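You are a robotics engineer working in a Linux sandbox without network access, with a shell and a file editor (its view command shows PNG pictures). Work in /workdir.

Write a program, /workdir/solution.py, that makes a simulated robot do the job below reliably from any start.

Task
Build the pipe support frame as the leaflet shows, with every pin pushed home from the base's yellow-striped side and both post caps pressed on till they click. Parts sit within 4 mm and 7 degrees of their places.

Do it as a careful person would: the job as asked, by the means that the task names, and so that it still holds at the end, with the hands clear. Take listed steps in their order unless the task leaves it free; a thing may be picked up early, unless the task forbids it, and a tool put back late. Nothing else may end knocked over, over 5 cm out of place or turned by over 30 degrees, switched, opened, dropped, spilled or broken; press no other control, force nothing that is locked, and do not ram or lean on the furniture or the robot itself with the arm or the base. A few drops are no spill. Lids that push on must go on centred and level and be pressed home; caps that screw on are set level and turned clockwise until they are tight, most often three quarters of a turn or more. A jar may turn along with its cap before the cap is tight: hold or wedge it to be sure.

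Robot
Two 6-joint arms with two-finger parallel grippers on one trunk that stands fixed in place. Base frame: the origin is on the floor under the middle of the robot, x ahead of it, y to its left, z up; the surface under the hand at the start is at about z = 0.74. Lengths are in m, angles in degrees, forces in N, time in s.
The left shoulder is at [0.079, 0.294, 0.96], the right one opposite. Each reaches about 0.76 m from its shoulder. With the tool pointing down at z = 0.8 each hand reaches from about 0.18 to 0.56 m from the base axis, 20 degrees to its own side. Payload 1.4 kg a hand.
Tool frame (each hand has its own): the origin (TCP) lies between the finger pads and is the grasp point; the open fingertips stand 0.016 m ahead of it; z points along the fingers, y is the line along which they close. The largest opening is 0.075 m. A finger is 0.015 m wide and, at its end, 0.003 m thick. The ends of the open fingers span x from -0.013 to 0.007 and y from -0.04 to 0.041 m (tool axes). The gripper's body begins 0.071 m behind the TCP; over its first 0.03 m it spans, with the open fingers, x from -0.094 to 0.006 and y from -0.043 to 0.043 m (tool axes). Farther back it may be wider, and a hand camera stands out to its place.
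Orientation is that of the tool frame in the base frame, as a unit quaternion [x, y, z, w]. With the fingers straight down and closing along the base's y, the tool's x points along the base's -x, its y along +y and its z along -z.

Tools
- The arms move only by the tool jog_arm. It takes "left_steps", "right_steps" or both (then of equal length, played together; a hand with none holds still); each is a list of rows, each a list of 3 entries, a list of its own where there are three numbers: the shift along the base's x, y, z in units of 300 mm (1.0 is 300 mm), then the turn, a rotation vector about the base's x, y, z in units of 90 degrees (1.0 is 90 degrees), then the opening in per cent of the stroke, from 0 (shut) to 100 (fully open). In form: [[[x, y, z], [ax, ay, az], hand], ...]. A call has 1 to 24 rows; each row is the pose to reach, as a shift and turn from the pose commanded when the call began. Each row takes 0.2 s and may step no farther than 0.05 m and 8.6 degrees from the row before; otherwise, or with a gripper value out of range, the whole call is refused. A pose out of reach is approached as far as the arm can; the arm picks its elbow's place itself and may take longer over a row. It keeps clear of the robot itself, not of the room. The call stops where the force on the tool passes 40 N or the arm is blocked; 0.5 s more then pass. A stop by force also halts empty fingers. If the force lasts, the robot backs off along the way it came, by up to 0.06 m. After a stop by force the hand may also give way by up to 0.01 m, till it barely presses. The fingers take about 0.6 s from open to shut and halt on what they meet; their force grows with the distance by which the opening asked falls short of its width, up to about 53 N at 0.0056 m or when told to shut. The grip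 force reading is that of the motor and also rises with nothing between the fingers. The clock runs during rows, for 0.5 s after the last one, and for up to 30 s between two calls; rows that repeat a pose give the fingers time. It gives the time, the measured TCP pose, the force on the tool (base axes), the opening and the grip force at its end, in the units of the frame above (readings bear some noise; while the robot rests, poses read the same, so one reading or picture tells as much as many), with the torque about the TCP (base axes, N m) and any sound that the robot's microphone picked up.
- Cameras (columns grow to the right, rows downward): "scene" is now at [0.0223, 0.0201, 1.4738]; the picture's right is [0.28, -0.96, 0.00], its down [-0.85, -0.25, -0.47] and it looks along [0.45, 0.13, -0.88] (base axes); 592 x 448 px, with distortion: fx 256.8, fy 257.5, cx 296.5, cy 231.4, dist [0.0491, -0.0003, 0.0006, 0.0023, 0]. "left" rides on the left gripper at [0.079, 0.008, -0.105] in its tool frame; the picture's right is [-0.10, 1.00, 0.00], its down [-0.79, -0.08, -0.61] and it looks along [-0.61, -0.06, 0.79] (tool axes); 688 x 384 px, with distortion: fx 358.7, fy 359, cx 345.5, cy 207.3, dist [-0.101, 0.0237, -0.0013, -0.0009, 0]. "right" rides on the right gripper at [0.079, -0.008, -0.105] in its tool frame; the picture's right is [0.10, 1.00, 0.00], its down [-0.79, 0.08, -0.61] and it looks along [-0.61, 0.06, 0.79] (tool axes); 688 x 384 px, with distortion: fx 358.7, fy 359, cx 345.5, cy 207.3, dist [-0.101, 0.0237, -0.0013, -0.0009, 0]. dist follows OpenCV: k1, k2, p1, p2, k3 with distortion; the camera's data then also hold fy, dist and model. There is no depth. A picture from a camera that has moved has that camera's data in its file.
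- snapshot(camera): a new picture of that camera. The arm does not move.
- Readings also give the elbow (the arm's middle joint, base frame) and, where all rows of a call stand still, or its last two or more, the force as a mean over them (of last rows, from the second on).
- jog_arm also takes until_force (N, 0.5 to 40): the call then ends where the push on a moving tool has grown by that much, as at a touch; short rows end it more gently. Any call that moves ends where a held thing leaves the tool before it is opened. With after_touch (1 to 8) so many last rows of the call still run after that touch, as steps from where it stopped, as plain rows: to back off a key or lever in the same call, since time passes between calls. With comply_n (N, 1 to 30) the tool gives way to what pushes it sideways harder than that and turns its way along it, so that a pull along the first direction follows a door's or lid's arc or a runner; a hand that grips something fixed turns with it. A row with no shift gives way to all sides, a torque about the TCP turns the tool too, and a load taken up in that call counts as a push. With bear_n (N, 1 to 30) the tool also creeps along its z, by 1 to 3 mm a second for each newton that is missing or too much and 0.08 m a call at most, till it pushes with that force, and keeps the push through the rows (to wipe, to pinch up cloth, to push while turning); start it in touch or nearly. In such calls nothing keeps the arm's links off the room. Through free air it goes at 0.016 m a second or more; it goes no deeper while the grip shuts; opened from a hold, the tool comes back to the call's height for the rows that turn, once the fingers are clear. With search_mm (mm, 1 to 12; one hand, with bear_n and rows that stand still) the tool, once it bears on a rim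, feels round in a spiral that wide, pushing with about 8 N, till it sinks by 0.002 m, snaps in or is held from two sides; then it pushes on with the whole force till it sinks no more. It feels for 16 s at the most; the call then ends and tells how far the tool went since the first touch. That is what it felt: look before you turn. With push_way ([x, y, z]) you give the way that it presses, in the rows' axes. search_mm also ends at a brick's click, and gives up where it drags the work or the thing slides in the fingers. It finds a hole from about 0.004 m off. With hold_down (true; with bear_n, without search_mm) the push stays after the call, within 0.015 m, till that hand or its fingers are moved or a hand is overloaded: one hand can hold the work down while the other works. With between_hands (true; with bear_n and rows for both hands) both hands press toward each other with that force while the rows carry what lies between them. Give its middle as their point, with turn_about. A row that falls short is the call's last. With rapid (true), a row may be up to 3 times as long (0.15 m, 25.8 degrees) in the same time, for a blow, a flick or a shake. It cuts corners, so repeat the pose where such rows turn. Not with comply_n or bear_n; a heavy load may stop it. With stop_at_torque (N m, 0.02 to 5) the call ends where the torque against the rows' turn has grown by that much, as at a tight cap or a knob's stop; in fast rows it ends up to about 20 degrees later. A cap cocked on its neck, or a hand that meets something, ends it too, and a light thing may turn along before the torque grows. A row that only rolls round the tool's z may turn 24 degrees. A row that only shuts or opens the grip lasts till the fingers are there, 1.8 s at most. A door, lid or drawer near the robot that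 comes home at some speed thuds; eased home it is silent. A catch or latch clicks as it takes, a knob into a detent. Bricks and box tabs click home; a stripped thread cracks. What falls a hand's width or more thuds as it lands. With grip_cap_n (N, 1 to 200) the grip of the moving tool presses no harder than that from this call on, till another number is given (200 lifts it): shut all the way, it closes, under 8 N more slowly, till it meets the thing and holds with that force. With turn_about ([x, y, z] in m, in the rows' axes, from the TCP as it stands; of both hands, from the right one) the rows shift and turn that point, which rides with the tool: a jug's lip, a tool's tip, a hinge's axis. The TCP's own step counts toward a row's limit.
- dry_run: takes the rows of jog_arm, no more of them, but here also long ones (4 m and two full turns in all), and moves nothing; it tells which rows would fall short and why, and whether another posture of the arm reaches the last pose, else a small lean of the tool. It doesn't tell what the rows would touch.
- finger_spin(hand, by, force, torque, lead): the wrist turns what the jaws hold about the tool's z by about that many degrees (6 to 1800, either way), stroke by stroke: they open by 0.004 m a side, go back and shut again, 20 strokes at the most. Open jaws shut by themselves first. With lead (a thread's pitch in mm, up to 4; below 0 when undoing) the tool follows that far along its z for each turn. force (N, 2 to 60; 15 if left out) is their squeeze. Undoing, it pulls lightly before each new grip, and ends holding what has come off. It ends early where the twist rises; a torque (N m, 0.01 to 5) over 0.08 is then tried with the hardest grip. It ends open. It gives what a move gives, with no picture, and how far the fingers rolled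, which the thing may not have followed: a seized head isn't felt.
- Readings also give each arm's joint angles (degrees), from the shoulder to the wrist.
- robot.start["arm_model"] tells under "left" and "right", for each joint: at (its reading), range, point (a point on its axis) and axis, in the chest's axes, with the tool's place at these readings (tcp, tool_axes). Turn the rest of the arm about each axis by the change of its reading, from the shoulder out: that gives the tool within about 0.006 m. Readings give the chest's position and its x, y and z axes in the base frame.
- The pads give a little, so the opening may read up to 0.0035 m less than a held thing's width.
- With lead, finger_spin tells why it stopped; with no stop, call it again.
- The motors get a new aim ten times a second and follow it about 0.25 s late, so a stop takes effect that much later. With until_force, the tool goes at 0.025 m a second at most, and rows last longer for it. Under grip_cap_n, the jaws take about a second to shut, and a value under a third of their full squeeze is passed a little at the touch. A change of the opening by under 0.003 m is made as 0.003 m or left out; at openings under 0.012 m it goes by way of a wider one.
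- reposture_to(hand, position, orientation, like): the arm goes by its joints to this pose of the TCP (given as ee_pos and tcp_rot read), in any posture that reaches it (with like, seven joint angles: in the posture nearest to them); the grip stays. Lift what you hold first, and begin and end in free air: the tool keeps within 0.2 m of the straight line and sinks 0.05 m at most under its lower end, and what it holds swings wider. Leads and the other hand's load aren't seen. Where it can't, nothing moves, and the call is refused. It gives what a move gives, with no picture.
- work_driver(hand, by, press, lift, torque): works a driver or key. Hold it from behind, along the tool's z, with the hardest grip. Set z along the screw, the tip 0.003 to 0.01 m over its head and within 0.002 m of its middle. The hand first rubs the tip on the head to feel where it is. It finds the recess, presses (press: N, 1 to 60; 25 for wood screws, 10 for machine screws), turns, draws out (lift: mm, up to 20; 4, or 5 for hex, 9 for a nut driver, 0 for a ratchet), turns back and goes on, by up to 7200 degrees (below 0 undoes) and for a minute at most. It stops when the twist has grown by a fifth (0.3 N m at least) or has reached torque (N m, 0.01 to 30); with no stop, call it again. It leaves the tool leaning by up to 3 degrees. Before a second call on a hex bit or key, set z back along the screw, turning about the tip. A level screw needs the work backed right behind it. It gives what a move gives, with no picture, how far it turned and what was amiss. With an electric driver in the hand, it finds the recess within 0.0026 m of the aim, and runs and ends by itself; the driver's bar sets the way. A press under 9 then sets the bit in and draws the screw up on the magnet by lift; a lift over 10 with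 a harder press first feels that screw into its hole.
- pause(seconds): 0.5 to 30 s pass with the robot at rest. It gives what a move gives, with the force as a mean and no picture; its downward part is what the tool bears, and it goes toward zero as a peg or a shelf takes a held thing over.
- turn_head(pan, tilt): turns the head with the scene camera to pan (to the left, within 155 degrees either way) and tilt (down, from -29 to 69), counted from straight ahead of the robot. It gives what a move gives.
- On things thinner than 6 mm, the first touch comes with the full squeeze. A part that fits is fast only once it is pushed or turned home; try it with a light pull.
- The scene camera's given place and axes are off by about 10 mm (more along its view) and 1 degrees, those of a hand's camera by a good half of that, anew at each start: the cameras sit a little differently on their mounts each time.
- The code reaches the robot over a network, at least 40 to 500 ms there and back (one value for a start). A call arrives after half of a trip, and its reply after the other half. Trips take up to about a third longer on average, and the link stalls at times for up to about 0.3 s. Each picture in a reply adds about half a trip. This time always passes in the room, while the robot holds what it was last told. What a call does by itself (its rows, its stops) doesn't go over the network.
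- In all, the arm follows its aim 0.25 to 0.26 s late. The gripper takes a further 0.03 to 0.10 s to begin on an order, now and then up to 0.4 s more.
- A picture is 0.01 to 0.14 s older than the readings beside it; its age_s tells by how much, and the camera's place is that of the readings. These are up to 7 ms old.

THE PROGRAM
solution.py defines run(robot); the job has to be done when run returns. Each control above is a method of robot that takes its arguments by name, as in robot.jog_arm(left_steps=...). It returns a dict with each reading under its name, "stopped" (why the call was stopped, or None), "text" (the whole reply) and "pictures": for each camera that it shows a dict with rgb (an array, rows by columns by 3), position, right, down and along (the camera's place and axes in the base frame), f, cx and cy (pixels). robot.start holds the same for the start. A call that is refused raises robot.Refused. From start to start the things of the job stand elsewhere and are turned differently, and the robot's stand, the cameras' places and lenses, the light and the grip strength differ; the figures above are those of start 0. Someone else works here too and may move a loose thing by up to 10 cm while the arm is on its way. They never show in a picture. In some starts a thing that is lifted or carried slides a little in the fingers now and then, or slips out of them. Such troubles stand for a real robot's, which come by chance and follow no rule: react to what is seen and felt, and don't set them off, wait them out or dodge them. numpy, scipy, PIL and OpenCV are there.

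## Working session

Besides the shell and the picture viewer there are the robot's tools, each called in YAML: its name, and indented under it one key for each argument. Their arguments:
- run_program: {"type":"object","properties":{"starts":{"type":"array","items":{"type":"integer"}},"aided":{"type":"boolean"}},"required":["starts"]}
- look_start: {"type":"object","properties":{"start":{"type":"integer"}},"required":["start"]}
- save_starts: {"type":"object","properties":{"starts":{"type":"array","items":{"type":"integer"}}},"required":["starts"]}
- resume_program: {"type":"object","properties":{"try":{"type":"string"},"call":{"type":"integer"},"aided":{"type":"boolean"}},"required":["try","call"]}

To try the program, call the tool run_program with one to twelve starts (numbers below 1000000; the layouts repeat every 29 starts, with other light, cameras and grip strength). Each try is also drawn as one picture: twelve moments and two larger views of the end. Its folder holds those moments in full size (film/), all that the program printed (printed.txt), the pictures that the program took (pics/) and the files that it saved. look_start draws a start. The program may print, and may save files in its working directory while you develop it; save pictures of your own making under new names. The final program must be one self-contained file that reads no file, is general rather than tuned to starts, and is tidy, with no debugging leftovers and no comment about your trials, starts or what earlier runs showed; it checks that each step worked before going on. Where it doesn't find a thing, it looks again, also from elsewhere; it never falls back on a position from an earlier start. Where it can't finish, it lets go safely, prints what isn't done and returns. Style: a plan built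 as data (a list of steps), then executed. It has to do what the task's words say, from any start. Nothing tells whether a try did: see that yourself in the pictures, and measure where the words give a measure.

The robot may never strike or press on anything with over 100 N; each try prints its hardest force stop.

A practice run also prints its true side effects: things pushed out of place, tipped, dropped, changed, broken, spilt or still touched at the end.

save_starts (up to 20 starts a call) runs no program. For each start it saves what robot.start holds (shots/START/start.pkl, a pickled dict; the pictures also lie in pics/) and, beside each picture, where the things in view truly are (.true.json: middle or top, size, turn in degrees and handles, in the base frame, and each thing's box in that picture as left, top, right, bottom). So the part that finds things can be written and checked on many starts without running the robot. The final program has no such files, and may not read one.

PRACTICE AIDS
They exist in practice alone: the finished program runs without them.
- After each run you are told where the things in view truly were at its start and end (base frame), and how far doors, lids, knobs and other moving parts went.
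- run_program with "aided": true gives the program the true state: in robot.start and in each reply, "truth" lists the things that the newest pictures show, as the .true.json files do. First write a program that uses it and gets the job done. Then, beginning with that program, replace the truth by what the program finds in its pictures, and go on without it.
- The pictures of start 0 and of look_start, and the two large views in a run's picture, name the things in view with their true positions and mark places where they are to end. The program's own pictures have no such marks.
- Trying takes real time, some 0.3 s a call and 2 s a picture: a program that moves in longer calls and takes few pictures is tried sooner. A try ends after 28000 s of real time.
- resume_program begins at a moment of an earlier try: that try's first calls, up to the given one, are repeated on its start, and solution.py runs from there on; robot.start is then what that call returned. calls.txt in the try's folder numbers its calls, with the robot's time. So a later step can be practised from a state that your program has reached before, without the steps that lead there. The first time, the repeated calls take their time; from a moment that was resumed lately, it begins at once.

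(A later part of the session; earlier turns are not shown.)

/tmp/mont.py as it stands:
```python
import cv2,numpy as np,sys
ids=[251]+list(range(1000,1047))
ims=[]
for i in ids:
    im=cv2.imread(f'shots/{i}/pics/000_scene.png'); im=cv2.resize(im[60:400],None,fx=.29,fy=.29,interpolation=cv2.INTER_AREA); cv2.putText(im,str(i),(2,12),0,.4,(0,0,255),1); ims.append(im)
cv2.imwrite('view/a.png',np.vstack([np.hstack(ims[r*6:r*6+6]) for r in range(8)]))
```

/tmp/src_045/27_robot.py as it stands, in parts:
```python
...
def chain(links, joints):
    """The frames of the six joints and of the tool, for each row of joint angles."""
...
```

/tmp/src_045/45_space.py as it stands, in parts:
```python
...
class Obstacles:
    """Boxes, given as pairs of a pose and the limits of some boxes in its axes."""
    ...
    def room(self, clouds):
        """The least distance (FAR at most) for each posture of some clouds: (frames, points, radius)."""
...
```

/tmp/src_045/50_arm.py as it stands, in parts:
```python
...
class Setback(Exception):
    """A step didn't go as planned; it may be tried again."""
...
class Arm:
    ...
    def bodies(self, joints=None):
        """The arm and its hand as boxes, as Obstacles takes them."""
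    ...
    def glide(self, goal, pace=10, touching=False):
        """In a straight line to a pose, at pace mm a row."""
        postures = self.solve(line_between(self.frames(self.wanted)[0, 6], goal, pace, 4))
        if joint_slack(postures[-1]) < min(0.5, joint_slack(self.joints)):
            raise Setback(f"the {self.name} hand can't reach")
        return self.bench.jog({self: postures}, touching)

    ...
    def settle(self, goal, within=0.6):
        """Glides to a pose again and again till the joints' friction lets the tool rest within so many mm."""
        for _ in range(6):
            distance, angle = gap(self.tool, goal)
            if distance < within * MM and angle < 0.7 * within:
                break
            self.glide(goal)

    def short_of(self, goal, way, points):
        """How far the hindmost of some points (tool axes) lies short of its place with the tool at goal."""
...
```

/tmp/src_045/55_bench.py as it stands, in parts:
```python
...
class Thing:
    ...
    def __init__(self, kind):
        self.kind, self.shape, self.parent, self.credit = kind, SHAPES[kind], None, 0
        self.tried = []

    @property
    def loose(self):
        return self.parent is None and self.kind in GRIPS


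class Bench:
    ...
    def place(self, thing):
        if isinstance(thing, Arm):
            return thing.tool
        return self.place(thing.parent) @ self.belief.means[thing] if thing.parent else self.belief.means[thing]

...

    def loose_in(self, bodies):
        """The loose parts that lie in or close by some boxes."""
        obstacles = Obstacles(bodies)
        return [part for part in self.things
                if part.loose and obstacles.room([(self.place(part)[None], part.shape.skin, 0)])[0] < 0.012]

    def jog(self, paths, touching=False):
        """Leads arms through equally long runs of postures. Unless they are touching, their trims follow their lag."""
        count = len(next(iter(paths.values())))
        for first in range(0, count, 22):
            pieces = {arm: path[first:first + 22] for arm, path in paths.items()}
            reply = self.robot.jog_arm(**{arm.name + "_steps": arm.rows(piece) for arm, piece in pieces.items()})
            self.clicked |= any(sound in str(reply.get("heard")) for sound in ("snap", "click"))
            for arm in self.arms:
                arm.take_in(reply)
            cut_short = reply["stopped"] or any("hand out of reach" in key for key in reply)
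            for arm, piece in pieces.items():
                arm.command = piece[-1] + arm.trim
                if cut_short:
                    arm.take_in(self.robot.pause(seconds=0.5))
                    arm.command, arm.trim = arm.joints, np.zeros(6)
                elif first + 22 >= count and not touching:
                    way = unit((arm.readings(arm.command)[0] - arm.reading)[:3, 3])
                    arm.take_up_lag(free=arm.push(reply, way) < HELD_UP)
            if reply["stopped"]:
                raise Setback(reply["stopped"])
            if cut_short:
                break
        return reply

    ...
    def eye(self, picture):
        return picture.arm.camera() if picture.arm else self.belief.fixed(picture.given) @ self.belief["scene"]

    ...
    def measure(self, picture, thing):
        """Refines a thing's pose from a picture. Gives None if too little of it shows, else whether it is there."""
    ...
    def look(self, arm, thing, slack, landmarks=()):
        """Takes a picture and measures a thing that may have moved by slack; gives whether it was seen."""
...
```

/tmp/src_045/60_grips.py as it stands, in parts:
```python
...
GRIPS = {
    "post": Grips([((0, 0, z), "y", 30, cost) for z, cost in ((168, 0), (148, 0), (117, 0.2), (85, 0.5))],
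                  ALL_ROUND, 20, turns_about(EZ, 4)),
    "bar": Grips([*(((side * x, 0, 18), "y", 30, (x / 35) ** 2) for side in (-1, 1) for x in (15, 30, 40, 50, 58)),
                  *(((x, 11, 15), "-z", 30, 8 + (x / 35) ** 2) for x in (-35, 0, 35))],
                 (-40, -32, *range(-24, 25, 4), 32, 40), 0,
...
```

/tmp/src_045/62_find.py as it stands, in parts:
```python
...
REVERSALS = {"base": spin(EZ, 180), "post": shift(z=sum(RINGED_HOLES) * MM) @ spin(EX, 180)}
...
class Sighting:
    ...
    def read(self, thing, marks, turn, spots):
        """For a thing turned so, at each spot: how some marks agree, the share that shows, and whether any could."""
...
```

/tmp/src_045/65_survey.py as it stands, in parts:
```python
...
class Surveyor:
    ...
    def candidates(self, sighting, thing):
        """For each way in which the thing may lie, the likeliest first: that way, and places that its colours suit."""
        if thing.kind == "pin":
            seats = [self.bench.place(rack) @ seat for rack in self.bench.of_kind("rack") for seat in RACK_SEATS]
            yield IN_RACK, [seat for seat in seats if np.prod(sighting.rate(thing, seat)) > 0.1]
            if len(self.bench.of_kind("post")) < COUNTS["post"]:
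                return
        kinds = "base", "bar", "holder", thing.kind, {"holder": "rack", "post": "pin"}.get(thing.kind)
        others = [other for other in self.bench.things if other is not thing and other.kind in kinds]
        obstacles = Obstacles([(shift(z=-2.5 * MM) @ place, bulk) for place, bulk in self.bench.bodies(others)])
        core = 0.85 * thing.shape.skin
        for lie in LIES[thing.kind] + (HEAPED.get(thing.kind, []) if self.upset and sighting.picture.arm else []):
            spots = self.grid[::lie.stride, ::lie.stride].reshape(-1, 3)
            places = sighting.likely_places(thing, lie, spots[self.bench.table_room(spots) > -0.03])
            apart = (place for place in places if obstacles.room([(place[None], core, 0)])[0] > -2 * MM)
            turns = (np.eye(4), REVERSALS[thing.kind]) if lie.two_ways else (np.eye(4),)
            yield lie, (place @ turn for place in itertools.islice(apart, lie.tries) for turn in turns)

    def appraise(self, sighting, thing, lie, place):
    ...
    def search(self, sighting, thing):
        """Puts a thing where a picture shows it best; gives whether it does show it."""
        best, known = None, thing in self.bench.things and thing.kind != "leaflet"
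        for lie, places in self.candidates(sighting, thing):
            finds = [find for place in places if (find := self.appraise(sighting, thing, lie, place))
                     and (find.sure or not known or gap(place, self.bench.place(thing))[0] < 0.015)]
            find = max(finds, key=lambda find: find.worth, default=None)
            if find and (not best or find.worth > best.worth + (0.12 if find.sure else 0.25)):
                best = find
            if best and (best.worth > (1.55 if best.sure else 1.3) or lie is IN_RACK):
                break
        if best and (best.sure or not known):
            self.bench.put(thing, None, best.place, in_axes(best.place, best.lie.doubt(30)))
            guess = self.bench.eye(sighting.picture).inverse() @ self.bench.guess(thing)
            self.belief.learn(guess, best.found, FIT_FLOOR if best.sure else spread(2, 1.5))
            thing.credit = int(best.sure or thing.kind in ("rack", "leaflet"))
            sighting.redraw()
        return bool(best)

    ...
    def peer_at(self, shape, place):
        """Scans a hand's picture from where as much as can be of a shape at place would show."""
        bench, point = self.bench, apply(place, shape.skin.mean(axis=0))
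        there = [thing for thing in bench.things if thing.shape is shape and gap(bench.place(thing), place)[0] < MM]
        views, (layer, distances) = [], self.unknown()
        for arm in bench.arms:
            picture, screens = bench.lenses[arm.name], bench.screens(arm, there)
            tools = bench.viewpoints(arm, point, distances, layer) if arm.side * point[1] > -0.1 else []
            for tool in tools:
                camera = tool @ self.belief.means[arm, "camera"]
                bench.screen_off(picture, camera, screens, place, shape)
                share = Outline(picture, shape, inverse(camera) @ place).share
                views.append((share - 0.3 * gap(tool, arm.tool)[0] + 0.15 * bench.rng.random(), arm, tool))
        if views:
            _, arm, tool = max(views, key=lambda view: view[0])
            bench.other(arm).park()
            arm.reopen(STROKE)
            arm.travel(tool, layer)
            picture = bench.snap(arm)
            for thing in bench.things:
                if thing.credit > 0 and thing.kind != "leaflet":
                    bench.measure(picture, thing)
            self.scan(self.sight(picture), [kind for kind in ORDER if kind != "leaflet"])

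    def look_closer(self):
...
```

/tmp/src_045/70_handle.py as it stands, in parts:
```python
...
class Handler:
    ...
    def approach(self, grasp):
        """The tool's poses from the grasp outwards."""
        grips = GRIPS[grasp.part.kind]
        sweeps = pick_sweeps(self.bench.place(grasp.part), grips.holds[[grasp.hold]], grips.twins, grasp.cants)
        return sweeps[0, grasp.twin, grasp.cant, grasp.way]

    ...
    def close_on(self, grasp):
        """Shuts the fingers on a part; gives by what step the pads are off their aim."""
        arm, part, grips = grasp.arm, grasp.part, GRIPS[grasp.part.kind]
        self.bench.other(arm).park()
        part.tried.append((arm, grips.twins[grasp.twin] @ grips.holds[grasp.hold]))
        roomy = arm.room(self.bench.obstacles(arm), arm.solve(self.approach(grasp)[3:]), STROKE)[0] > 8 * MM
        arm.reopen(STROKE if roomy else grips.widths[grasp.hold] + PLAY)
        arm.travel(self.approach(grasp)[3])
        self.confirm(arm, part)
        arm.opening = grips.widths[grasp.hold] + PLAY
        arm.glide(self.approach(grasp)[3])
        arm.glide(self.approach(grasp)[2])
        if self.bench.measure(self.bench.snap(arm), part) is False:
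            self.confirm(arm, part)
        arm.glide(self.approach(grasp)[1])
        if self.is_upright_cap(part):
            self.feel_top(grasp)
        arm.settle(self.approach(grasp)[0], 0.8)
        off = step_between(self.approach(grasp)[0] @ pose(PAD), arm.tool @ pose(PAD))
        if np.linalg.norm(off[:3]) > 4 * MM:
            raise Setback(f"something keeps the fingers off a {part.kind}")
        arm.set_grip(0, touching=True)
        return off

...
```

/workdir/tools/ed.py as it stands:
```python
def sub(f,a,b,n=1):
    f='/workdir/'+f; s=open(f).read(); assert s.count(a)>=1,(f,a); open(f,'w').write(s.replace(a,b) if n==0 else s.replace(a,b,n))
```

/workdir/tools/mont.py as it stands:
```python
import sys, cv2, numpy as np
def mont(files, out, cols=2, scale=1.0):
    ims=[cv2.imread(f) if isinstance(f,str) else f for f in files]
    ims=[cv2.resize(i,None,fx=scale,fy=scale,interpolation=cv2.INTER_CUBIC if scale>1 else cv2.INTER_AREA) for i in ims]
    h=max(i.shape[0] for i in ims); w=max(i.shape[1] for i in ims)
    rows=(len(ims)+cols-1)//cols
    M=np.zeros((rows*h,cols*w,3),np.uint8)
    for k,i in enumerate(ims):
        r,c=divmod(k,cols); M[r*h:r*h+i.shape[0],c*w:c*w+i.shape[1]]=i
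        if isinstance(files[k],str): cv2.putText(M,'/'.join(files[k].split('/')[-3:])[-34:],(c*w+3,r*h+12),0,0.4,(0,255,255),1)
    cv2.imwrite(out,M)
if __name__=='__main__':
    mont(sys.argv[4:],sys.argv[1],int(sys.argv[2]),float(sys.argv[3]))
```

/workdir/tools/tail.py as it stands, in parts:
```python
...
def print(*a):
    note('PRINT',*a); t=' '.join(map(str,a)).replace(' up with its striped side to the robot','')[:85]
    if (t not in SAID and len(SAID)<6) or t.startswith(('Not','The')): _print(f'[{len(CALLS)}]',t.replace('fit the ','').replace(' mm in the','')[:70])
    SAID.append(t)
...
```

```bash
cd /workdir && cp -r src /tmp/src_046 && tools/py - <<'E'
import sys; sys.path.insert(0,'tools')
from ed import sub
sub('src/55_bench.py',"""        self.tried = []

    @property
    def loose(self):
        return self.parent is None and self.kind in GRIPS
""","""        self.lie, self.tried = None, []

    @property
    def loose(self):
        return self.parent is None and self.kind in GRIPS

    def doubt(self):
        self.credit = min(self.credit, 0)
""")
sub('src/55_bench.py',"""    def loose_in(self, bodies):
        \"\"\"The loose parts that lie in or close by some boxes.\"\"\"
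        obstacles = Obstacles(bodies)
        return [part for part in self.things
                if part.loose and obstacles.room([(self.place(part)[None], part.shape.skin, 0)])[0] < 0.012]
""","""    def loose_in(self, bodies, within=0.012):
        \"\"\"The loose parts that lie in or close by some boxes.\"\"\"
        obstacles = Obstacles(bodies)
        return [part for part in self.things
                if part.loose and obstacles.room([(self.place(part)[None], part.shape.skin, 0)])[0] < within]
""")
sub('src/65_survey.py',"""            turns = (np.eye(4), REVERSALS[thing.kind]) if lie.two_ways else (np.eye(4),)
            yield lie, (place @ turn for place in itertools.islice(apart, lie.tries) for turn in turns)
""","""            as_before = [self.bench.place(thing)] if thing.lie is lie and thing.kind in GRIPS else []
            places = itertools.chain(as_before, itertools.islice(apart, lie.tries))
            turns = (np.eye(4), REVERSALS[thing.kind]) if lie.two_ways else (np.eye(4),)
            yield lie, (place @ turn for place in places for turn in turns)
""")
sub('src/65_survey.py',"""            thing.credit = int(best.sure or thing.kind in ("rack", "leaflet"))
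""","""            thing.lie, thing.credit = best.lie, int(best.sure or thing.kind in ("rack", "leaflet"))
""")
sub('src/65_survey.py',"""                if thing.credit > 0 and thing.kind != "leaflet":
                    bench.measure(picture, thing)
""","""                if thing.credit > 0 and thing.kind != "leaflet":
                    if bench.measure(picture, thing) is False and thing.loose:
                        thing.doubt()
""")
E
sed -n '/def candidates/,/def appraise/p' src/65_survey.py
tools/py - <<'E'
# how often do sure loose things fail a match in peer_at pictures?
import re,glob
for r in sorted(glob.glob('/workdir/runs/046_*')):
    L=open(r+'/notes.txt').read().split('\n'); on=False; out=[]; n=0
    for l in L:
        if 'peer_at' in l: on=True
        elif 'mount' in l or 'take' in l or 'haul' in l or 'ease' in l: on=False
        m=re.search(r'fit (\d+) (\w+) (\w+) +n(\d+) sup ([\d.]+) sur ([\d.]+) fr ([\d.]+)( FEW)?',l)
        if on and m and m[3] in('pin','bar','post','cap','cradle') and not m[8]:
            n+=1
            if float(m[5])<.5 or float(m[6])>30: out.append(f'{m[1]}:{m[3]} n{m[4]} {m[5]}')
    print(r[-3:],n,out)
E
```

```text
    def candidates(self, sighting, thing):
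        """For each way in which the thing may lie, the likeliest first: that way, and places that its colours suit."""
        if thing.kind == "pin":
            seats = [self.bench.place(rack) @ seat for rack in self.bench.of_kind("rack") for seat in RACK_SEATS]
            yield IN_RACK, [seat for seat in seats if np.prod(sighting.rate(thing, seat)) > 0.1]
            if len(self.bench.of_kind("post")) < COUNTS["post"]:
                return
        kinds = "base", "bar", "holder", thing.kind, {"holder": "rack", "post": "pin"}.get(thing.kind)
        others = [other for other in self.bench.things if other is not thing and other.kind in kinds]
        obstacles = Obstacles([(shift(z=-2.5 * MM) @ place, bulk) for place, bulk in self.bench.bodies(others)])
        core = 0.85 * thing.shape.skin
        for lie in LIES[thing.kind] + (HEAPED.get(thing.kind, []) if self.upset and sighting.picture.arm else []):
            spots = self.grid[::lie.stride, ::lie.stride].reshape(-1, 3)
            places = sighting.likely_places(thing, lie, spots[self.bench.table_room(spots) > -0.03])
            apart = (place for place in places if obstacles.room([(place[None], core, 0)])[0] > -2 * MM)
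            as_before = [self.bench.place(thing)] if thing.lie is lie and thing.kind in GRIPS else []
            places = itertools.chain(as_before, itertools.islice(apart, lie.tries))
            turns = (np.eye(4), REVERSALS[thing.kind]) if lie.two_ways else (np.eye(4),)
            yield lie, (place @ turn for place in places for turn in turns)

    def appraise(self, sighting, thing, lie, place):
386 18 []
387 23 ['58:post n158 0.24']
388 23 []
389 22 []
390 21 []
391 18 []
392 16 ['431:pin n113 0.35', '431:pin n51 0.03']
393 21 []
394 21 []
395 22 ['53:pin n226 0.31', '53:cradle n204 0.16', '62:post n69 0.21', '62:cradle n24 0.02', '62:cap n132 0.36', '66:pin n23 0.07', '66:bar n294 0.35']
396 29 []
397 28 ['56:bar n201 0.24', '463:bar n62 0.33']
```

```bash
cd /workdir && tools/n 046_start395 8 72 all | cut -c1-150 | grep -v "search 6 "| head -130
```

```text
[9]    fit 9 left base  n561 sup 0.77 sur 2.0 fr 7.3 [ 7.2 10.3 10.9  0.2 -2.   2.5]
[9]    fit 9 left rack  n77 sup 0.57 sur 5.7 fr 1.1 [17.  -3.1 -0.5  0.  -0.1  1.8]
[9]    fit 9 left bar  n301 sup 0.64 sur 17.8 fr 1.1 [ 6.5 11.8  1.4  0.   0.3  0.3]
[9] travel left [0.429, 0.002, 0.941]
[11]    fit 11 left base  n529 sup 0.75 sur 6.0 fr 2.5 [ 4.6  4.3  1.2 -0.5 -0.6 -0.1]
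[11]    fit 11 left rack  n30 sup 0.35 sur 0.7 fr 0.3 [-0.3  1.2 -0.4  0.  -0.  -0.1]
[11]    fit 11 left rack  n37 sup 0.51 sur 1.7 fr 2.0 FEW [ 5.  -0.7  0.1  0.   0.  -0.6]
[11] travel left [0.355, 0.423, 0.827]
[16]    fit 16 left rack  n129 sup 0.62 sur 4.6 fr 2.9 [-0.8 -1.1  4.5  0.5  0.   0.2]
[16]    fit 16 left rack  n38 sup 0.30 sur 5.7 fr 0.0 [ 6.8 -0.3  3.4 -0.3 -0.2  0.3]
[16]    fit 16 left base  n481 sup 0.72 sur 5.6 fr 0.0 [-0.3  0.6 -1.8  0.   0.   0.3]
[16]    fit 16 left bar  n288 sup 0.62 sur 8.0 fr 3.2 [-5.4  6.5 -0.2  0.   0.  -1.2]
[16]    fit 16 left bar  n62 sup 0.65 sur 2.8 fr 0.0 [-0.3 -1.2 -0.  -0.   0.1 -0.1]
[16] travel left [0.572, 0.14, 0.826]
[20]    fit 20 left base  n392 sup 0.67 sur 14.3 fr 1.6 [-5.2 -0.5  1.2  0.4 -0.3  0.3]
[20]    fit 20 left rack  n73 sup 0.46 sur 15.6 fr 0.0 [-4.1  3.5  0.1 -0.  -0.1 -0.1]
[20]    fit 20 left bar  n61 sup 0.68 sur 2.3 fr 0.0 [-0.9 -0.5 -0.8 -0.1  0.  -0. ]
[20] travel left [0.276, 0.196, 0.898]
[22]    fit 22 left rack  n148 sup 0.51 sur 2.9 fr 0.6 [ 2.8 -1.3 -1.1 -0.1  0.  -0. ]
[22]    fit 22 left base  n286 sup 0.79 sur 11.2 fr 0.0 [ 0.9 -0.9 -3.2 -0.3  0.4 -0. ]
[22]    fit 22 left bar  n438 sup 0.72 sur 16.9 fr 0.0 [-2.5  0.5  0.8 -0.1 -0.5  0.3]
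[22] travel left [0.365, 0.066, 0.844]
[25]    fit 25 left base  n510 sup 0.75 sur 16.7 fr 0.2 [-0.4 -5.1  2.2 -0.3  0.1 -0.1]
[25]    fit 25 left rack  n37 sup 0.70 sur 2.5 fr 0.0 [ 0.7  0.9 -0.3  0.   0.  -0.4]
[25]    fit 25 left rack  n27 sup 0.53 sur 1.3 fr 0.0 [ 0.7 -0.6  0.1  0.  -0.  -0. ]
[25]    fit 25 left bar  n47 sup 0.74 sur 3.9 fr 0.0 [-0.8  0.8 -0.5 -0.   0.1  0.1]
[25] travel left [0.16, 0.5, 1.0]
[27] travel right [0.451, -0.092, 0.942]
[31]    fit 31 right base  n447 sup 0.75 sur 2.8 fr 7.0 [-1.3  7.8  3.1 -1.   0.4  0.6]
[31]    fit 31 right rack  n104 sup 0.63 sur 4.0 fr 0.0 [ 1.8  0.4 -1.  -0.2 -0.1 -0.1]
[31] travel right [0.367, 0.07, 0.849]
[33]    fit 33 right base  n465 sup 0.85 sur 2.6 fr 3.2 [-5.7 -5.8  2.3  0.4  0.8  0.4]
[33]    fit 33 right rack  n31 sup 0.76 sur 1.3 fr 0.0 [ 0.4  0.7 -0.4 -0.  -0.1 -0. ]
[33]    fit 33 right rack  n35 sup 0.76 sur 0.3 fr 0.0 [-0.  -0.3 -0.1  0.  -0.   0. ]
[33]    fit 33 right bar  n46 sup 0.81 sur 2.9 fr 0.0 [ 0.2  0.3 -0.7 -0.1  0.1  0. ]
[33] travel right [0.289, -0.472, 0.85]
[39]    fit 39 right rack  n93 sup 0.67 sur 9.5 fr 1.6 [-13.   -2.4   0.2  -2.   -0.   -0.1]
[39]    fit 39 right rack  n74 sup 0.49 sur 11.2 fr 0.2 [-2.5  1.6  6.4  0.5  0.   0.2]
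[39]    fit 39 right base  n293 sup 0.28 sur 23.1 fr 0.0 [ 0.7 -2.   3.3  0.3 -0.2 -0. ]
[39]    fit 39 right bar  n81 sup 0.24 sur 10.5 fr 0.0 [ 0.9 -1.9  1.7  0.1 -0.3 -0. ]
[39]    fit 39 right bar  n401 sup 0.22 sur 19.3 fr 0.0 [-1.1 -0.3  1.   0.3 -0.4 -0.2]
[39] travel right [0.548, -0.175, 0.83]
[41]    fit 41 right base  n364 sup 0.73 sur 24.0 fr 1.5 [-2.9  4.8  3.1 -0.3  0.8  0.1]
[41]    fit 41 right rack  n34 sup 0.72 sur 0.6 fr 0.0 [-0.4 -0.2  0.4  0.   0.1  0. ]
[41]    fit 41 right bar  n274 sup 0.71 sur 1.1 fr 0.0 [-0.5  0.5 -0.1  0.1 -0.   0. ]
[41] travel right [0.276, -0.249, 0.906]
[45]    fit 45 right rack  n129 sup 0.49 sur 9.4 fr 0.5 [-3.7 -1.  -4.   0.1  0.1 -0.1]
[45]    fit 45 right base  n117 sup 0.69 sur 43.4 fr 0.0 [-1.7  0.8  4.9 -0.3  0.3 -0.1]
[45]    fit 45 right bar  n348 sup 0.21 sur 8.4 fr 0.0 [1.1 1.5 2.3 0.1 0.  0. ]
[45] travel right [0.403, -0.0, 0.833]
[48]    fit 48 right base  n513 sup 0.80 sur 7.9 fr 0.2 [-3.5  0.2  0.1  0.1  0.2  0.2]
[48] peer_at cradle [0.413, 0.053, 0.74]
[48] travel right [0.372, -0.039, 0.863]
[50]    fit 50 right rack  n114 sup 0.61 sur 4.0 fr 0.0 [ 1.9  0.4  1.5  0.2 -0.1 -0. ]
[50]   search 50 pin old FOUND c1 [0.437, 0.228, 0.764] y-1 t0 n223 sup 0.72 sur 1 col 0.97 sh 0.89 ok
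[50]   search 50 holder old FOUND c1 [0.568, 0.22, 0.74] y-3 t0 n200 sup 0.59 sur 14 col 0.74 sh 0.92 ok | [0.568, 0.2, 0.74] y3 t0 n186 sup 0.57 sur 
[50]   search 50 cradle old FOUND c1 [0.416, 0.052, 0.74] y15 t0 n185 sup 0.85 sur 3 col 0.83 sh 1.00 ok | [0.412, 0.044, 0.74] y30 t0 n185 sup 0.85 s
[50] peer_at post [0.424, -0.152, 0.74]
[50] travel right [0.309, -0.201, 0.914]
[53]    fit 53 right rack  n36 sup 0.59 sur 2.8 fr 0.3 [-0.7 -1.9 -0.8 -0.1  0.  -0.1]
[53]    fit 53 right rack  n110 sup 0.46 sur 4.4 fr 0.0 [-0.1 -0.2 -2.  -0.3  0.  -0. ]
[53]    fit 53 right pin  n226 sup 0.31 sur 5.7 fr 0.0 [ 0.6 -1.7  0.8  0.  -0.7 -0.7]
[53]    fit 53 right holder  n180 sup 0.60 sur 34.0 fr 0.0 [ 2.1  2.8  3.   0.1 -0.2 -0.1]
[53]    fit 53 right cradle  n204 sup 0.16 sur 6.9 fr 0.0 [-1.8 -1.  -1.   0.  -0.   0.2]
[53]   search 53 base old FOUND c0 [0.576, -0.008, 0.74] y-90 t0 n439 sup 0.77 sur 6 col 0.85 sh 0.74 ok | [0.576, -0.008, 0.74] y-95 t0 n439 sup 0.77
[53]   search 53 post old FOUND c1 [0.428, -0.144, 0.74] y78 t0 n417 sup 0.76 sur 10 col 0.88 sh 0.80 ok | [0.428, -0.144, 0.74] y0 t0 n417 sup 0.76 s
[53]   search 53 holder old FOUND c1 [0.576, -0.26, 0.74] y0 t0 n203 sup 0.52 sur 2 col 0.53 sh 0.93 ok | [0.556, -0.252, 0.74] y3 t0 n203 sup 0.52 su
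[53] peer_at bar [0.335, -0.271, 0.739]
[53] travel right [0.301, -0.273, 0.899]
[55]    fit 55 right rack  n130 sup 0.26 sur 3.7 fr 0.0 [ 0.1 -1.6 -1.  -0.1 -0.  -0.1]
[55]    fit 55 right post  n66 sup 0.78 sur 14.4 fr 0.2 [-2.6  1.7 -3.  -0.   0.2 -0.1]
[55]    fit 55 right holder  n36 sup 0.68 sur 5.9 fr 0.0 [ 2.8 -1.4  0.8  0.1 -0.1 -0. ]
[55]    fit 55 right holder  n166 sup 0.53 sur 12.5 fr 0.0 [-1.   1.1 -2.3  0.1  0.2  0.3]
[55]    fit 55 right cradle  n118 sup 0.83 sur 8.2 fr 0.0 [3.2 0.2 0.4 0.  0.  0.1]
[55]   search 55 pin old FOUND c1 [0.444, -0.33, 0.763] y-1 t0 n211 sup 0.79 sur 4 col 0.96 sh 1.00 ok
[55]   search 55 pin old FOUND c1 [0.444, -0.277, 0.763] y-1 t0 n211 sup 0.81 sur 4 col 0.92 sh 1.00 ok
[55]   search 55 bar old FOUND c1 [0.344, -0.28, 0.74] y84 t0 n438 sup 0.78 sur 2 col 1.00 sh 0.94 ok | [0.34, -0.28, 0.74] y88 t0 n438 sup 0.78 sur 2
[55] peer_at pin [0.436, -0.385, 0.763]
[55] travel right [0.315, -0.288, 0.905]
[57]    fit 57 right rack  n135 sup 0.44 sur 5.9 fr 0.0 [-1.5  0.1 -1.1  0.2  0.  -0.2]
[57]    fit 57 right pin  n203 sup 0.71 sur 10.2 fr 0.0 [ 1.8  0.8  1.   0.  -0.2 -0.2]
[57]    fit 57 right pin  n205 sup 0.68 sur 6.3 fr 0.0 [ 0.3  0.2  1.   0.   0.  -0.5]
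[57]    fit 57 right bar  n191 sup 0.83 sur 2.1 fr 0.0 [ 0.3 -0.8 -0.  -0.   0.  -0. ]
[57]    fit 57 right post  n115 sup 0.73 sur 1.4 fr 0.0 [-0.1  0.1 -0.1  0.  -0.   0.6]
[57]    fit 57 right holder  n180 sup 0.54 sur 3.6 fr 0.0 [ 0.6 -0.7  0.2 -0.   0.   0.2]
[57]   search 57 pin old FOUND c1 [0.441, -0.383, 0.763] y-0 t0 n214 sup 0.78 sur 2 col 0.96 sh 1.00 ok
[57] peer_at cradle [0.624, -0.36, 0.74]
[57] travel right [0.492, -0.29, 0.897]
[59]    fit 59 right rack  n17 sup 0.56 sur 15.5 fr 0.3 [-3.5  0.6 -1.3  0.1  0.3 -0.2]
[59]    fit 59 right pin  n15 sup 0.70 sur 2.8 fr 0.0 [ 1.7 -0.2 -1.3  0.  -0.3  0.2]
[59]    fit 59 right holder  n182 sup 0.57 sur 5.1 fr 0.0 [-0.4 -0.2  1.2 -0.1 -0.2 -0.2]
[59]   search 59 cradle old FOUND c1 [0.628, -0.36, 0.74] y105 t0 n215 sup 0.84 sur 1 col 1.00 sh 1.00 ok | [0.62, -0.356, 0.74] y90 t0 n215 sup 0.83 
[59]   search 59 cap old FOUND c1 [0.704, -0.36, 0.74] y75 t0 n154 sup 0.82 sur 0 col 0.91 sh 0.93 ok | [0.704, -0.36, 0.74] y0 t0 n154 sup 0.82 sur 0
[59] peer_at base [0.565, -0.025, 0.74]
[59] travel right [0.46, -0.051, 0.933]
[62]    fit 62 right rack  n69 sup 0.66 sur 2.0 fr 0.0 [ 1.9  0.  -0.1  0.  -0.1 -0. ]
[62]    fit 62 right pin  n70 sup 0.86 sur 5.0 fr 0.3 [-0.6  1.2 -0.7 -0.   0.1 -1. ]
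[62]    fit 62 right post  n69 sup 0.21 sur 6.4 fr 1.7 [-2.   0.4  1.3  0.  -0.1 -0. ]
[62]    fit 62 right holder  n203 sup 0.65 sur 7.5 fr 0.0 [-1.  -0.4 -1.5 -0.   0.   0.1]
[62]    fit 62 right holder  n54 sup 0.25 sur 1.1 fr 0.0 [ 0.2 -0.4  0.8 -0.  -0.  -0. ]
[62]    fit 62 right cradle  n24 sup 0.02 sur 1.6 fr 0.0 [-0.8  0.1  1.1 -0.   0.1 -0. ]
[62]    fit 62 right cradle  n72 sup 0.79 sur 24.9 fr 0.0 [-3.1  1.7  0.2 -0.   0.  -0.1]
[62]    fit 62 right cap  n132 sup 0.36 sur 2.5 fr 0.0 [ 1.2  0.1 -1.1  0.  -0.1 -0.4]
[62]   search 62 base old FOUND c1 [0.568, -0.024, 0.74] y-90 t0 n521 sup 0.81 sur 1 col 0.89 sh 0.83 ok | [0.568, -0.024, 0.74] y-95 t0 n521 sup 0.81
[62] peer_at pin [0.436, 0.278, 0.763]
[62] travel right [0.16, -0.5, 1.0]
[64] travel left [0.374, 0.318, 0.891]
[66]    fit 66 left rack  n45 sup 0.44 sur 5.2 fr 0.0 [-0.9 -1.7  3.7 -0.2  0.1 -0. ]
[66]    fit 66 left rack  n159 sup 0.51 sur 8.9 fr 0.0 [ 0.9  0.3 -1.4  0.2 -0.1 -0.1]
[66]    fit 66 left pin  n23 sup 0.07 sur 0.1 fr 0.0 [-0.4  0.   0.2  0.   0.  -0. ]
[66]    fit 66 left pin  n223 sup 0.74 sur 7.3 fr 0.4 [-1.4  0.4 -0.5  0.  -0.1 -0.1]
[66]    fit 66 left base  n326 sup 0.74 sur 22.9 fr 0.0 [-1.  -0.3 -2.8 -0.2  0.  -0.3]
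[66]    fit 66 left bar  n294 sup 0.35 sur 15.4 fr 0.0 [ 0.7  0.6 -2.2 -0.1 -0.1  0.1]
[66]    fit 66 left holder  n169 sup 0.54 sur 5.1 fr 0.0 [-0.2 -1.6  0.4  0.   0.  -0. ]
[66]    fit 66 left cradle  n70 sup 0.86 sur 16.2 fr 0.0 [-0.6  1.3 -1.2 -0.1 -0.1 -0.1]
[66]   search 66 pin old FOUND c1 [0.439, 0.278, 0.763] y-1 t0 n224 sup 0.75 sur 2 col 1.00 sh 1.00 ok
[66]   search 66 pin old FOUND c1 [0.44, 0.33, 0.763] y-1 t0 n219 sup 0.73 sur 4 col 1.00 sh 1.00 ok
[66] peer_at bar [0.327, 0.336, 0.74]
[66] travel left [0.285, 0.376, 0.95]
[68]    fit 68 left rack  n154 sup 0.50 sur 6.6 fr 0.0 [ 0.7  1.7 -1.6  0.3 -0.1  0.2]
[68]    fit 68 left pin  n221 sup 0.77 sur 2.4 fr 0.0 [-0.7 -0.  -0.3  0.   0.   0.2]
[68]    fit 68 left pin  n113 sup 0.69 sur 1.0 fr 0.0 [-0.4  0.1 -0.3 -0.  -0.2  0.1]
[68]    fit 68 left pin  n222 sup 0.78 sur 3.0 fr 0.0 [-0.7  0.  -0.3  0.   0.1  0.1]
[68]    fit 68 left base  n87 sup 0.86 sur 1.0 fr 0.0 [-0.1 -0.2 -0.5  0.   0.  -0. ]
[68]    fit 68 left holder  n75 sup 0.53 sur 2.3 fr 0.0 [ 0.4  0.5 -0.4 -0.   0.   0.2]
[68]    fit 68 left cradle  n151 sup 0.81 sur 6.9 fr 0.0 [-0.6  0.8 -0.7 -0.  -0.1 -0.2]
[68]   search 68 bar old FOUND c1 [0.328, 0.336, 0.74] y84 t0 n373 sup 0.65 sur 1 col 0.98 sh 0.92 ok | [0.324, 0.336, 0.74] y88 t0 n372 sup 0.65 sur 
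[68]   search 68 cap old FOUND c1 [0.432, 0.424, 0.74] y60 t0 n117 sup 0.93 sur 1 col 0.91 sh 1.00 ok | [0.432, 0.424, 0.74] y0 t0 n117 sup 0.93 sur 2
[68] peer_at post [0.704, 0.303, 0.74]
[68] travel left [0.562, 0.263, 0.975]
```

```bash
cd /workdir && tools/py - <<'E'
import sys; sys.path.insert(0,'tools')
from ed import sub
sub('src/55_bench.py',"""    def doubt(self):
        self.credit""","""    def distrust(self):
        self.credit""")
sub('src/65_survey.py',"thing.doubt()","thing.distrust()")
sub('src/55_bench.py',"""    def jog(self, paths, touching=False):""","""    def bumped(self, arms):
        \"\"\"Some hands have met what they weren't to meet, so the parts round them need another look.\"\"\"
        for part in self.loose_in([arm.bodies()[0] for arm in arms], 0.04):
            part.distrust()

    def jog(self, paths, touching=False):""")
sub('src/55_bench.py',"""            if reply["stopped"]:
                raise""","""            if reply["stopped"]:
                self.bumped(paths)
                raise""")
sub('src/70_handle.py',"""        arm.glide(self.approach(grasp)[1])
""","""        arm.glide(self.approach(grasp)[1], 4)
""")
sub('src/70_handle.py',"""            raise Setback(f"something keeps""","""            self.bench.bumped([arm])
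            raise Setback(f"something keeps""")
sub('src/50_arm.py',"""            self.glide(goal)

    def short_of""","""            self.glide(goal, 4)

    def short_of""")
E
grep -n "settle(" src/*.py; cat src/75_base.py | sed -n 95,169p; sed -n '/def line_between/,/^def /p' src/10_geom.py
```

```text
src/30_fit.py:124:def settle(picture, shape, start, prior, cov, reaches=(6, 3, 2.5)):
src/30_fit.py:163:        return settle(picture, shape, prior, prior, cov)
src/30_fit.py:182:    fits = [settle(picture, shape, nudge(prior, root @ draw), prior, cov) for draw in kept[:tries]]
src/50_arm.py:177:    def settle(self, goal, within=0.6):
src/62_find.py:191:        local = settle(self.picture, DRILLING, local, local, spread(20, (10, 10, 2))).place
src/70_handle.py:83:        arm.settle(shift(z=top[2] - 5 * MM - apply(tool, FINGER_END)[:, 2].min()) @ tool, 0.8)
src/70_handle.py:124:        arm.settle(self.approach(grasp)[0], 0.8)
src/75_base.py:136:            arm.settle(bench.place(base) @ hold, 1.5)
src/78_build.py:202:        arm.settle(self.tool_for(arm, slot, twin, slot.travel + 9 * MM), 1.5)
        for cost, path in sorted(ways, key=lambda way: way[0]):
            more, hauls = self.hauls(path)
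            if hauls:
                plans.append((cost + more, hauls))
            if len(plans) == 3:
                break
        if not plans:
            raise Setback("the hands can't bring the base into place")
        return min(plans, key=lambda plan: plan[0])[1]

    def swept(self, hauls):
        """The boxes that the base and the hands pass through."""
        bodies = [(step, FOOTPRINT) for haul in hauls for step in haul.path]
        for haul in hauls:
            for arm, hold in haul.holds.items():
                bodies += arm.swept(haul.path[::2] @ hold)
        return bodies

    def felt(self, haul):
        """The base's pose on the table, (x, y, yaw), as the hands that hold it tell."""
        own = np.array([apply(hold, PAD) for hold in haul.holds.values()])
        pads = np.array([apply(arm.tool, PAD) for arm in haul.holds])
        yaw = (np.arctan2(*(pads[1] - pads[0])[1::-1]) - np.arctan2(*(own[1] - own[0])[1::-1])) / DEG
        return np.array([*pads.mean(axis=0)[:2], yaw])

    def lead(self, haul, path):
        self.bench.jog({arm: arm.solve(path @ hold) for arm, hold in haul.holds.items()}, touching=True)

    def haul(self, haul):
        """Grips both sockets, slides the base along a stretch, and lets go."""
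        bench, base = self.bench, self.base
        for arm in bench.arms:
            arm.park()
        for arm, hold in haul.holds.items():
            arm.reopen(STROKE)
            arm.travel(shift(z=0.035) @ bench.place(base) @ hold)
            self.find_again(arm)
        for arm, hold in haul.holds.items():
            arm.opening = SOCKET_OPENING
            arm.retreat = shift(z=0.035) @ bench.place(base) @ hold
            arm.glide(arm.retreat)
            arm.settle(bench.place(base) @ hold, 1.5)
        for arm in haul.holds:
            arm.set_grip(0, touching=True)
            if abs(arm.width - 2 * SOCKET_HALF) > 5:
                raise Setback("the fingers miss the base's socket")
        path = haul.path.copy()
        fade = np.linspace(1, 0, len(path))[:, None] * step_between(path[0], bench.place(base))
        path = np.array([nudge(step, off) for step, off in zip(path, fade)])
        try:
            self.lead(haul, np.array([step for a, b in zip(path, path[1:]) for step in line_between(a, b, 5, 2.1)]))
            aim = path[-1]
            for _ in range(4):
                miss = step_between(flat_pose(*self.felt(haul)), path[-1]) * [1, 1, 0, 0, 0, 1]
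                if np.linalg.norm(miss[:3]) < 3 * MM and abs(miss[5]) < 1.5 * DEG:
                    break
                aim, before = nudge(aim, 0.8 * miss), aim
                self.lead(haul, line_between(before, aim, 4, 2))
        finally:
            place = flat_pose(*self.felt(haul))
            bench.put(base, None, place, spread((4, 4, 0.2), (0.05, 0.05, 2)))
            self.lead(haul, np.array([place] * 3))
            for arm in haul.holds:
                arm.set_grip(SOCKET_OPENING)
                arm.glide(shift(z=0.035) @ arm.tool)
                arm.retreat = None
        for arm in haul.holds:
            arm.set_grip(STROKE)
            bench.look(arm, base, NUDGED / 9)

    def find_again(self, arm):
        before = self.bench.place(self.base)
        if not self.bench.look(arm, self.base, NUDGED / 4) or gap(before, self.bench.place(self.base))[0] > 0.02:
            self.base.credit = 0
            raise Setback("the base isn't where it was")
def line_between(a, b, mm, degrees):
    """Poses from a (left out) straight to b, no farther apart than mm and degrees."""
    distance, angle = gap(a, b)
    count = int(max(1, np.ceil(distance / MM / mm), np.ceil(angle / degrees)))
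    step = step_between(a, b)
    return np.array([nudge(a, step * (i + 1) / count) for i in range(count)])


def adjoint(p):
```

```bash
cd /workdir; tools/dv; for s in 380 385 381; do cat runs/045_start$s/printed.txt | cut -c1-120; ls runs/045_start$s | grep state | tr '\n' ' '; echo; ls runs/045_start$s/pics | grep png | sort -n | tail -12 | tr '\n' ' '; echo; done; cat tools/fetch.py
```

```text
survey [11. 10. -1.] 22 pics 
[303] DROP pin [0.336, -0.09, 0.819]
[306] pin at 30 left post: dropped
[851] DROP pin [0.351, 0.033, 0.897]
[854] pin at 135 left post: dropped
[963] pin at 135 right post: no pin can be taken
[981] Not done: pin at 135 right post; upper crossbar; cr
cpu 247 calls 981
state_306.pkl state_854.pkl state_963.pkl state_969.pkl state_971.pkl state_973.pkl state_975.pkl state_977.pkl state_979.pkl state_981.pkl 
982_right.png 984_right.png 988_left.png 989_right.png 1018_right.png 1024_scene.png 1026_scene.png 1028_scene.png 1030_scene.png 1032_scene.png 1034_scene.png 1036_scene.png 
survey [ 4. -1. -0.] 21 pics 
[751] DROP bar [0.305, 0.052, 0.999]
[754] lower crossbar: dropped
[1057] DROP pin [0.357, -0.203, 0.852]
[1060] pin at 135 right post: dropped
[1067] pin at 135 right post: a pin isn't where it was
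[1078] pin at 135 right post: no pin can be taken
[1089] Not done: pin at 135 right post; upper crossbar; cr
cpu 613 calls 1089
state_1060.pkl state_1067.pkl state_1078.pkl state_1081.pkl state_1083.pkl state_1085.pkl state_1087.pkl state_1089.pkl state_754.pkl 
1100_right.png 1109_right.png 1123_scene.png 1125_left.png 1127_left.png 1135_scene.png 1138_right.png 1141_scene.png 1143_scene.png 1145_scene.png 1147_scene.png 1149_scene.png 
survey [ 5. -3. -0.] 20 pics 
[180] DROP post [0.399, 0.114, 0.818]
[183] left post: dropped
[406] DROP pin [0.373, 0.226, 0.838]
[409] pin at 30 left post: dropped
[827] DROP cradle [0.536, 0.177, 1.006]
[830] cradle on the lower crossbar: dropped
[1193] DROP cap [0.569, 0.282, 1.003]
[1196] cap on the left post: dropped
[1212] cap on the left post: a cap stands on its head
[1313] cap on the right post: no cap can be taken
[1328] Not done: cap on the right post; check the pin at 30 left post; che
cpu 350 calls 1328
state_1196.pkl state_1212.pkl state_1313.pkl state_1316.pkl state_1318.pkl state_1320.pkl state_1322.pkl state_1324.pkl state_1326.pkl state_1328.pkl state_183.pkl state_409.pkl state_830.pkl 
1326_left.png 1329_left.png 1331_left.png 1347_left.png 1374_left.png 1377_scene.png 1379_scene.png 1381_scene.png 1383_scene.png 1385_scene.png 1387_scene.png 1389_scene.png 
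# offline: fetch for the next slot from a state dump: fetch.py RUN n
import sys; sys.path.insert(0,'tools')
from scn import *
def mock(B):
    b=B.bench; log=[]
    for a in b.arms:
        if a.load: b.lose(a.load)
        a.joints=a.command=a.solve(a.parking); a.width=75
    def take(g): log.append(f'{g.part.kind} {g.arm.name[0]}{g.hold//len(ALL_ROUND)}/{ALL_ROUND[g.hold%len(ALL_ROUND)]}'); B.g=g
    def set_down(arm,place): b.put(B.g.part,None,place,spread(1,1)); log.append('-> %s t%.0f'%((place[:2,3]*1000).round(),np.degrees(np.arccos(place[2,2].clip(-1,1)))))
    B.take=take; B.set_down=set_down; B.close_on=lambda g:log.append('drag'); b.look=lambda *a:None
    for a in b.arms: a.glide=a.set_grip=lambda *a,**k:None; a.withdraw=lambda:None
    return log
def go(B,slot=None):
    log=mock(B); t=time.time(); slot=slot or [s for s in B.slots if not s.part][0]
    try: B.fetch(slot)
    except Setback as e: log.append('FAIL '+str(e))
    print(slot.kind,*log,'%.0fs'%(time.time()-t),flush=True)
if __name__=='__main__': go(state(sys.argv[1],int(sys.argv[2]))[0])
```

```bash
cd /workdir && for x in "380 854 880" "385 1060 1080" "381 1196 1313"; do set -- $x; tools/n 045_start$1 $2 $3 | grep -E "search|PRINT|peer|take|set_down|drag|review" | cut -c1-170 | head -14; ls runs/045_start$1/pics | grep png | sort -n | awk -F_ -v a=$2 '$1>a+40' | head -12 | tr '\n' ' '; echo; done
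```

```text
[854] PRINT fit the pin at 135 mm in the left post: dropped
[858]   search 858 pin new FOUND c0 [0.368, -0.036, 0.756] y110 t20 n199 sup 0.85 sur 2 col 1.00 sh 0.81 ok | [0.376, -0.036, 0.756] y100 t20 n199 sup 0.85 sur 3 col 1.00
[858] peer_at pin [0.374, -0.038, 0.755]
[860]   search 860 pin old FOUND c1 [0.376, -0.04, 0.756] y110 t20 n198 sup 0.70 sur 1 col 0.91 sh 1.00 ok | [0.36, -0.052, 0.771] y160 t15 n214 sup 0.70 sur 1 col 0.92 s
[860] take right pin cost 1.6 hold 25 [-34.    0.    7.5] lean 20 twin 0 cant 0 way 0
[877] set_down pin [0.33, -0.5, 0.747]
911_scene.png 913_right.png 917_right.png 920_right.png 930_right.png 932_right.png 941_right.png 943_right.png 946_right.png 955_right.png 960_right.png 962_right.png 
[1060] PRINT fit the pin at 135 mm in the right post: dropped
[1063]   search 1063 pin new FOUND c0 [0.368, -0.192, 0.747] y-10 t6 n217 sup 0.81 sur 2 col 0.96 sh 0.94 ok | [0.364, -0.192, 0.759] y-10 t15 n226 sup 0.82 sur 3 col 0.9
[1063]   search 1063 bar new FOUND c0 [0.339, 0.075, 0.76] y64 t90 n343 sup 0.71 sur 32 col 0.73 sh 0.75 ok | [0.825, 0.226, 0.76] y96 t90 n295 sup 0.44 sur 5 col 0.60 sh
[1063] peer_at bar [0.351, 0.071, 0.76]
[1065]   search 1065 pin old FOUND c1 [0.36, -0.18, 0.759] y0 t6 n221 sup 0.74 sur 3 col 0.98 sh 0.96 ok | [0.36, -0.188, 0.759] y-10 t6 n221 sup 0.74 sur 3 col 0.98 sh 0
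[1065]   search 1065 bar old FOUND c1 [0.36, 0.064, 0.752] y42 t6 n400 sup 0.86 sur 8 col 0.79 sh 0.71 ok | [0.329, -0.523, 0.76] y100 t90 n136 sup 0.71 sur 5 col 0.53 sh
[1065] take left pin cost 1.5 hold 31 [-34.    0.    7.5] lean 30 twin 0 cant 0 way 1
[1067] PRINT fit the pin at 135 mm in the right post: a pin isn't where it was
[1075]   search 1075 pin new none [0.368, -0.188, 0.769] y30 t30 n127 sup 0.81 sur 9 col 0.87 sh 0.00 no | [0.452, -0.184, 0.756] y-20 t20 n41 sup 0.64 sur 9 col 0.00 sh 
[1075]   search 1075 pin new none [0.368, -0.188, 0.769] y30 t30 n127 sup 0.81 sur 9 col 0.87 sh 0.00 no | [0.452, -0.184, 0.756] y-20 t20 n41 sup 0.64 sur 9 col 0.00 sh 
[1075] peer_at pin [0.365, -0.194, 0.752]
[1078]   search 1078 pin old FOUND c1 [0.368, -0.188, 0.747] y0 t6 n196 sup 0.80 sur 5 col 0.98 sh 1.00 ok | [0.368, -0.2, 0.759] y0 t15 n197 sup 0.80 sur 7 col 0.98 sh 1
[1078] drag_out pin
[1078]   drag_out -> False [0.367, -0.193, 0.75]
1109_right.png 1123_scene.png 1125_left.png 1127_left.png 1135_scene.png 1138_right.png 1141_scene.png 1143_scene.png 1145_scene.png 1147_scene.png 1149_scene.png 
[1196] PRINT fit the cap on the left post: dropped
[1199]   search 1199 cap new FOUND c0 [0.564, 0.3, 0.74] y60 t0 n103 sup 0.91 sur 0 col 0.75 sh 0.75 ok | [0.216, -0.452, 0.74] y15 t0 n143 sup 0.28 sur 2 col 0.52 sh 0.9
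[1199] peer_at cap [0.564, 0.3, 0.74]
[1202]   search 1202 cap old none [0.556, 0.32, 0.775] y165 t180 n108 sup 0.76 sur 6 col 0.85 sh 1.00 no | [0.556, 0.32, 0.775] y75 t180 n167 sup 0.78 sur 10 col 0.82 sh 
[1202]   review cap [0.564, 0.3, 0.74] 0 -> -1 [0.6  0.77]
[1202]   search 1202 cap new none [0.808, 0.32, 0.752] y150 t0 n129 sup 0.62 sur 8 col -0.00 sh 1.00 no | [0.812, 0.308, 0.752] y60 t0 n129 sup 0.62 sur 8 col -0.02 sh 1.
[1202] peer_at cap [0.564, 0.3, 0.74]
[1204]   search 1204 cap old none [0.564, 0.32, 0.775] y30 t180 n166 sup 0.70 sur 6 col 0.84 sh 1.00 no | [0.56, 0.328, 0.775] y-45 t180 n146 sup 0.70 sur 6 col 0.84 sh 1
[1204]   review cap [0.564, 0.3, 0.74] -1 -> -2 [0.59 0.8 ]
[1204]   search 1204 cap new none [0.848, 0.204, 0.77] y-45 t90 n61 sup 0.33 sur 12 col 0.78 sh 0.75 no | [0.828, 0.204, 0.752] y-45 t0 n129 sup 0.62 sur 12 col 0.03 sh 1
[1204] peer_at cap [0.564, 0.3, 0.74]
[1206]   search 1206 cap old none [0.568, 0.308, 0.775] y-120 t180 n165 sup 0.74 sur 4 col 0.86 sh 0.93 no | [0.568, 0.308, 0.775] y60 t180 n165 sup 0.74 sur 4 col 0.86 s
[1206]   review cap [0.564, 0.3, 0.74] -2 -> -3 [0.76 0.66]
[1206]   search 1206 cap new none [0.564, 0.312, 0.775] y150 t180 n166 sup 0.73 sur 7 col 0.85 sh 0.82 no | [0.564, 0.312, 0.775] y-30 t180 n165 sup 0.73 sur 8 col 0.85 s
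1245_left.png 1258_scene.png 1261_left.png 1263_left.png 1265_left.png 1267_left.png 1270_left.png 1271_left.png 1279_scene.png 1281_right.png 1284_right.png 1294_right.png 
```

```bash
cd /workdir && R=runs/045_start; tools/py tools/mont.py view/a.png 2 1.0 ${R}380/pics/913_right.png ${R}380/pics/1024_scene.png ${R}385/pics/1138_right.png ${R}385/pics/1127_left.png ${R}381/pics/1263_left.png ${R}381/pics/1267_left.png
```

```text
(no output)
```

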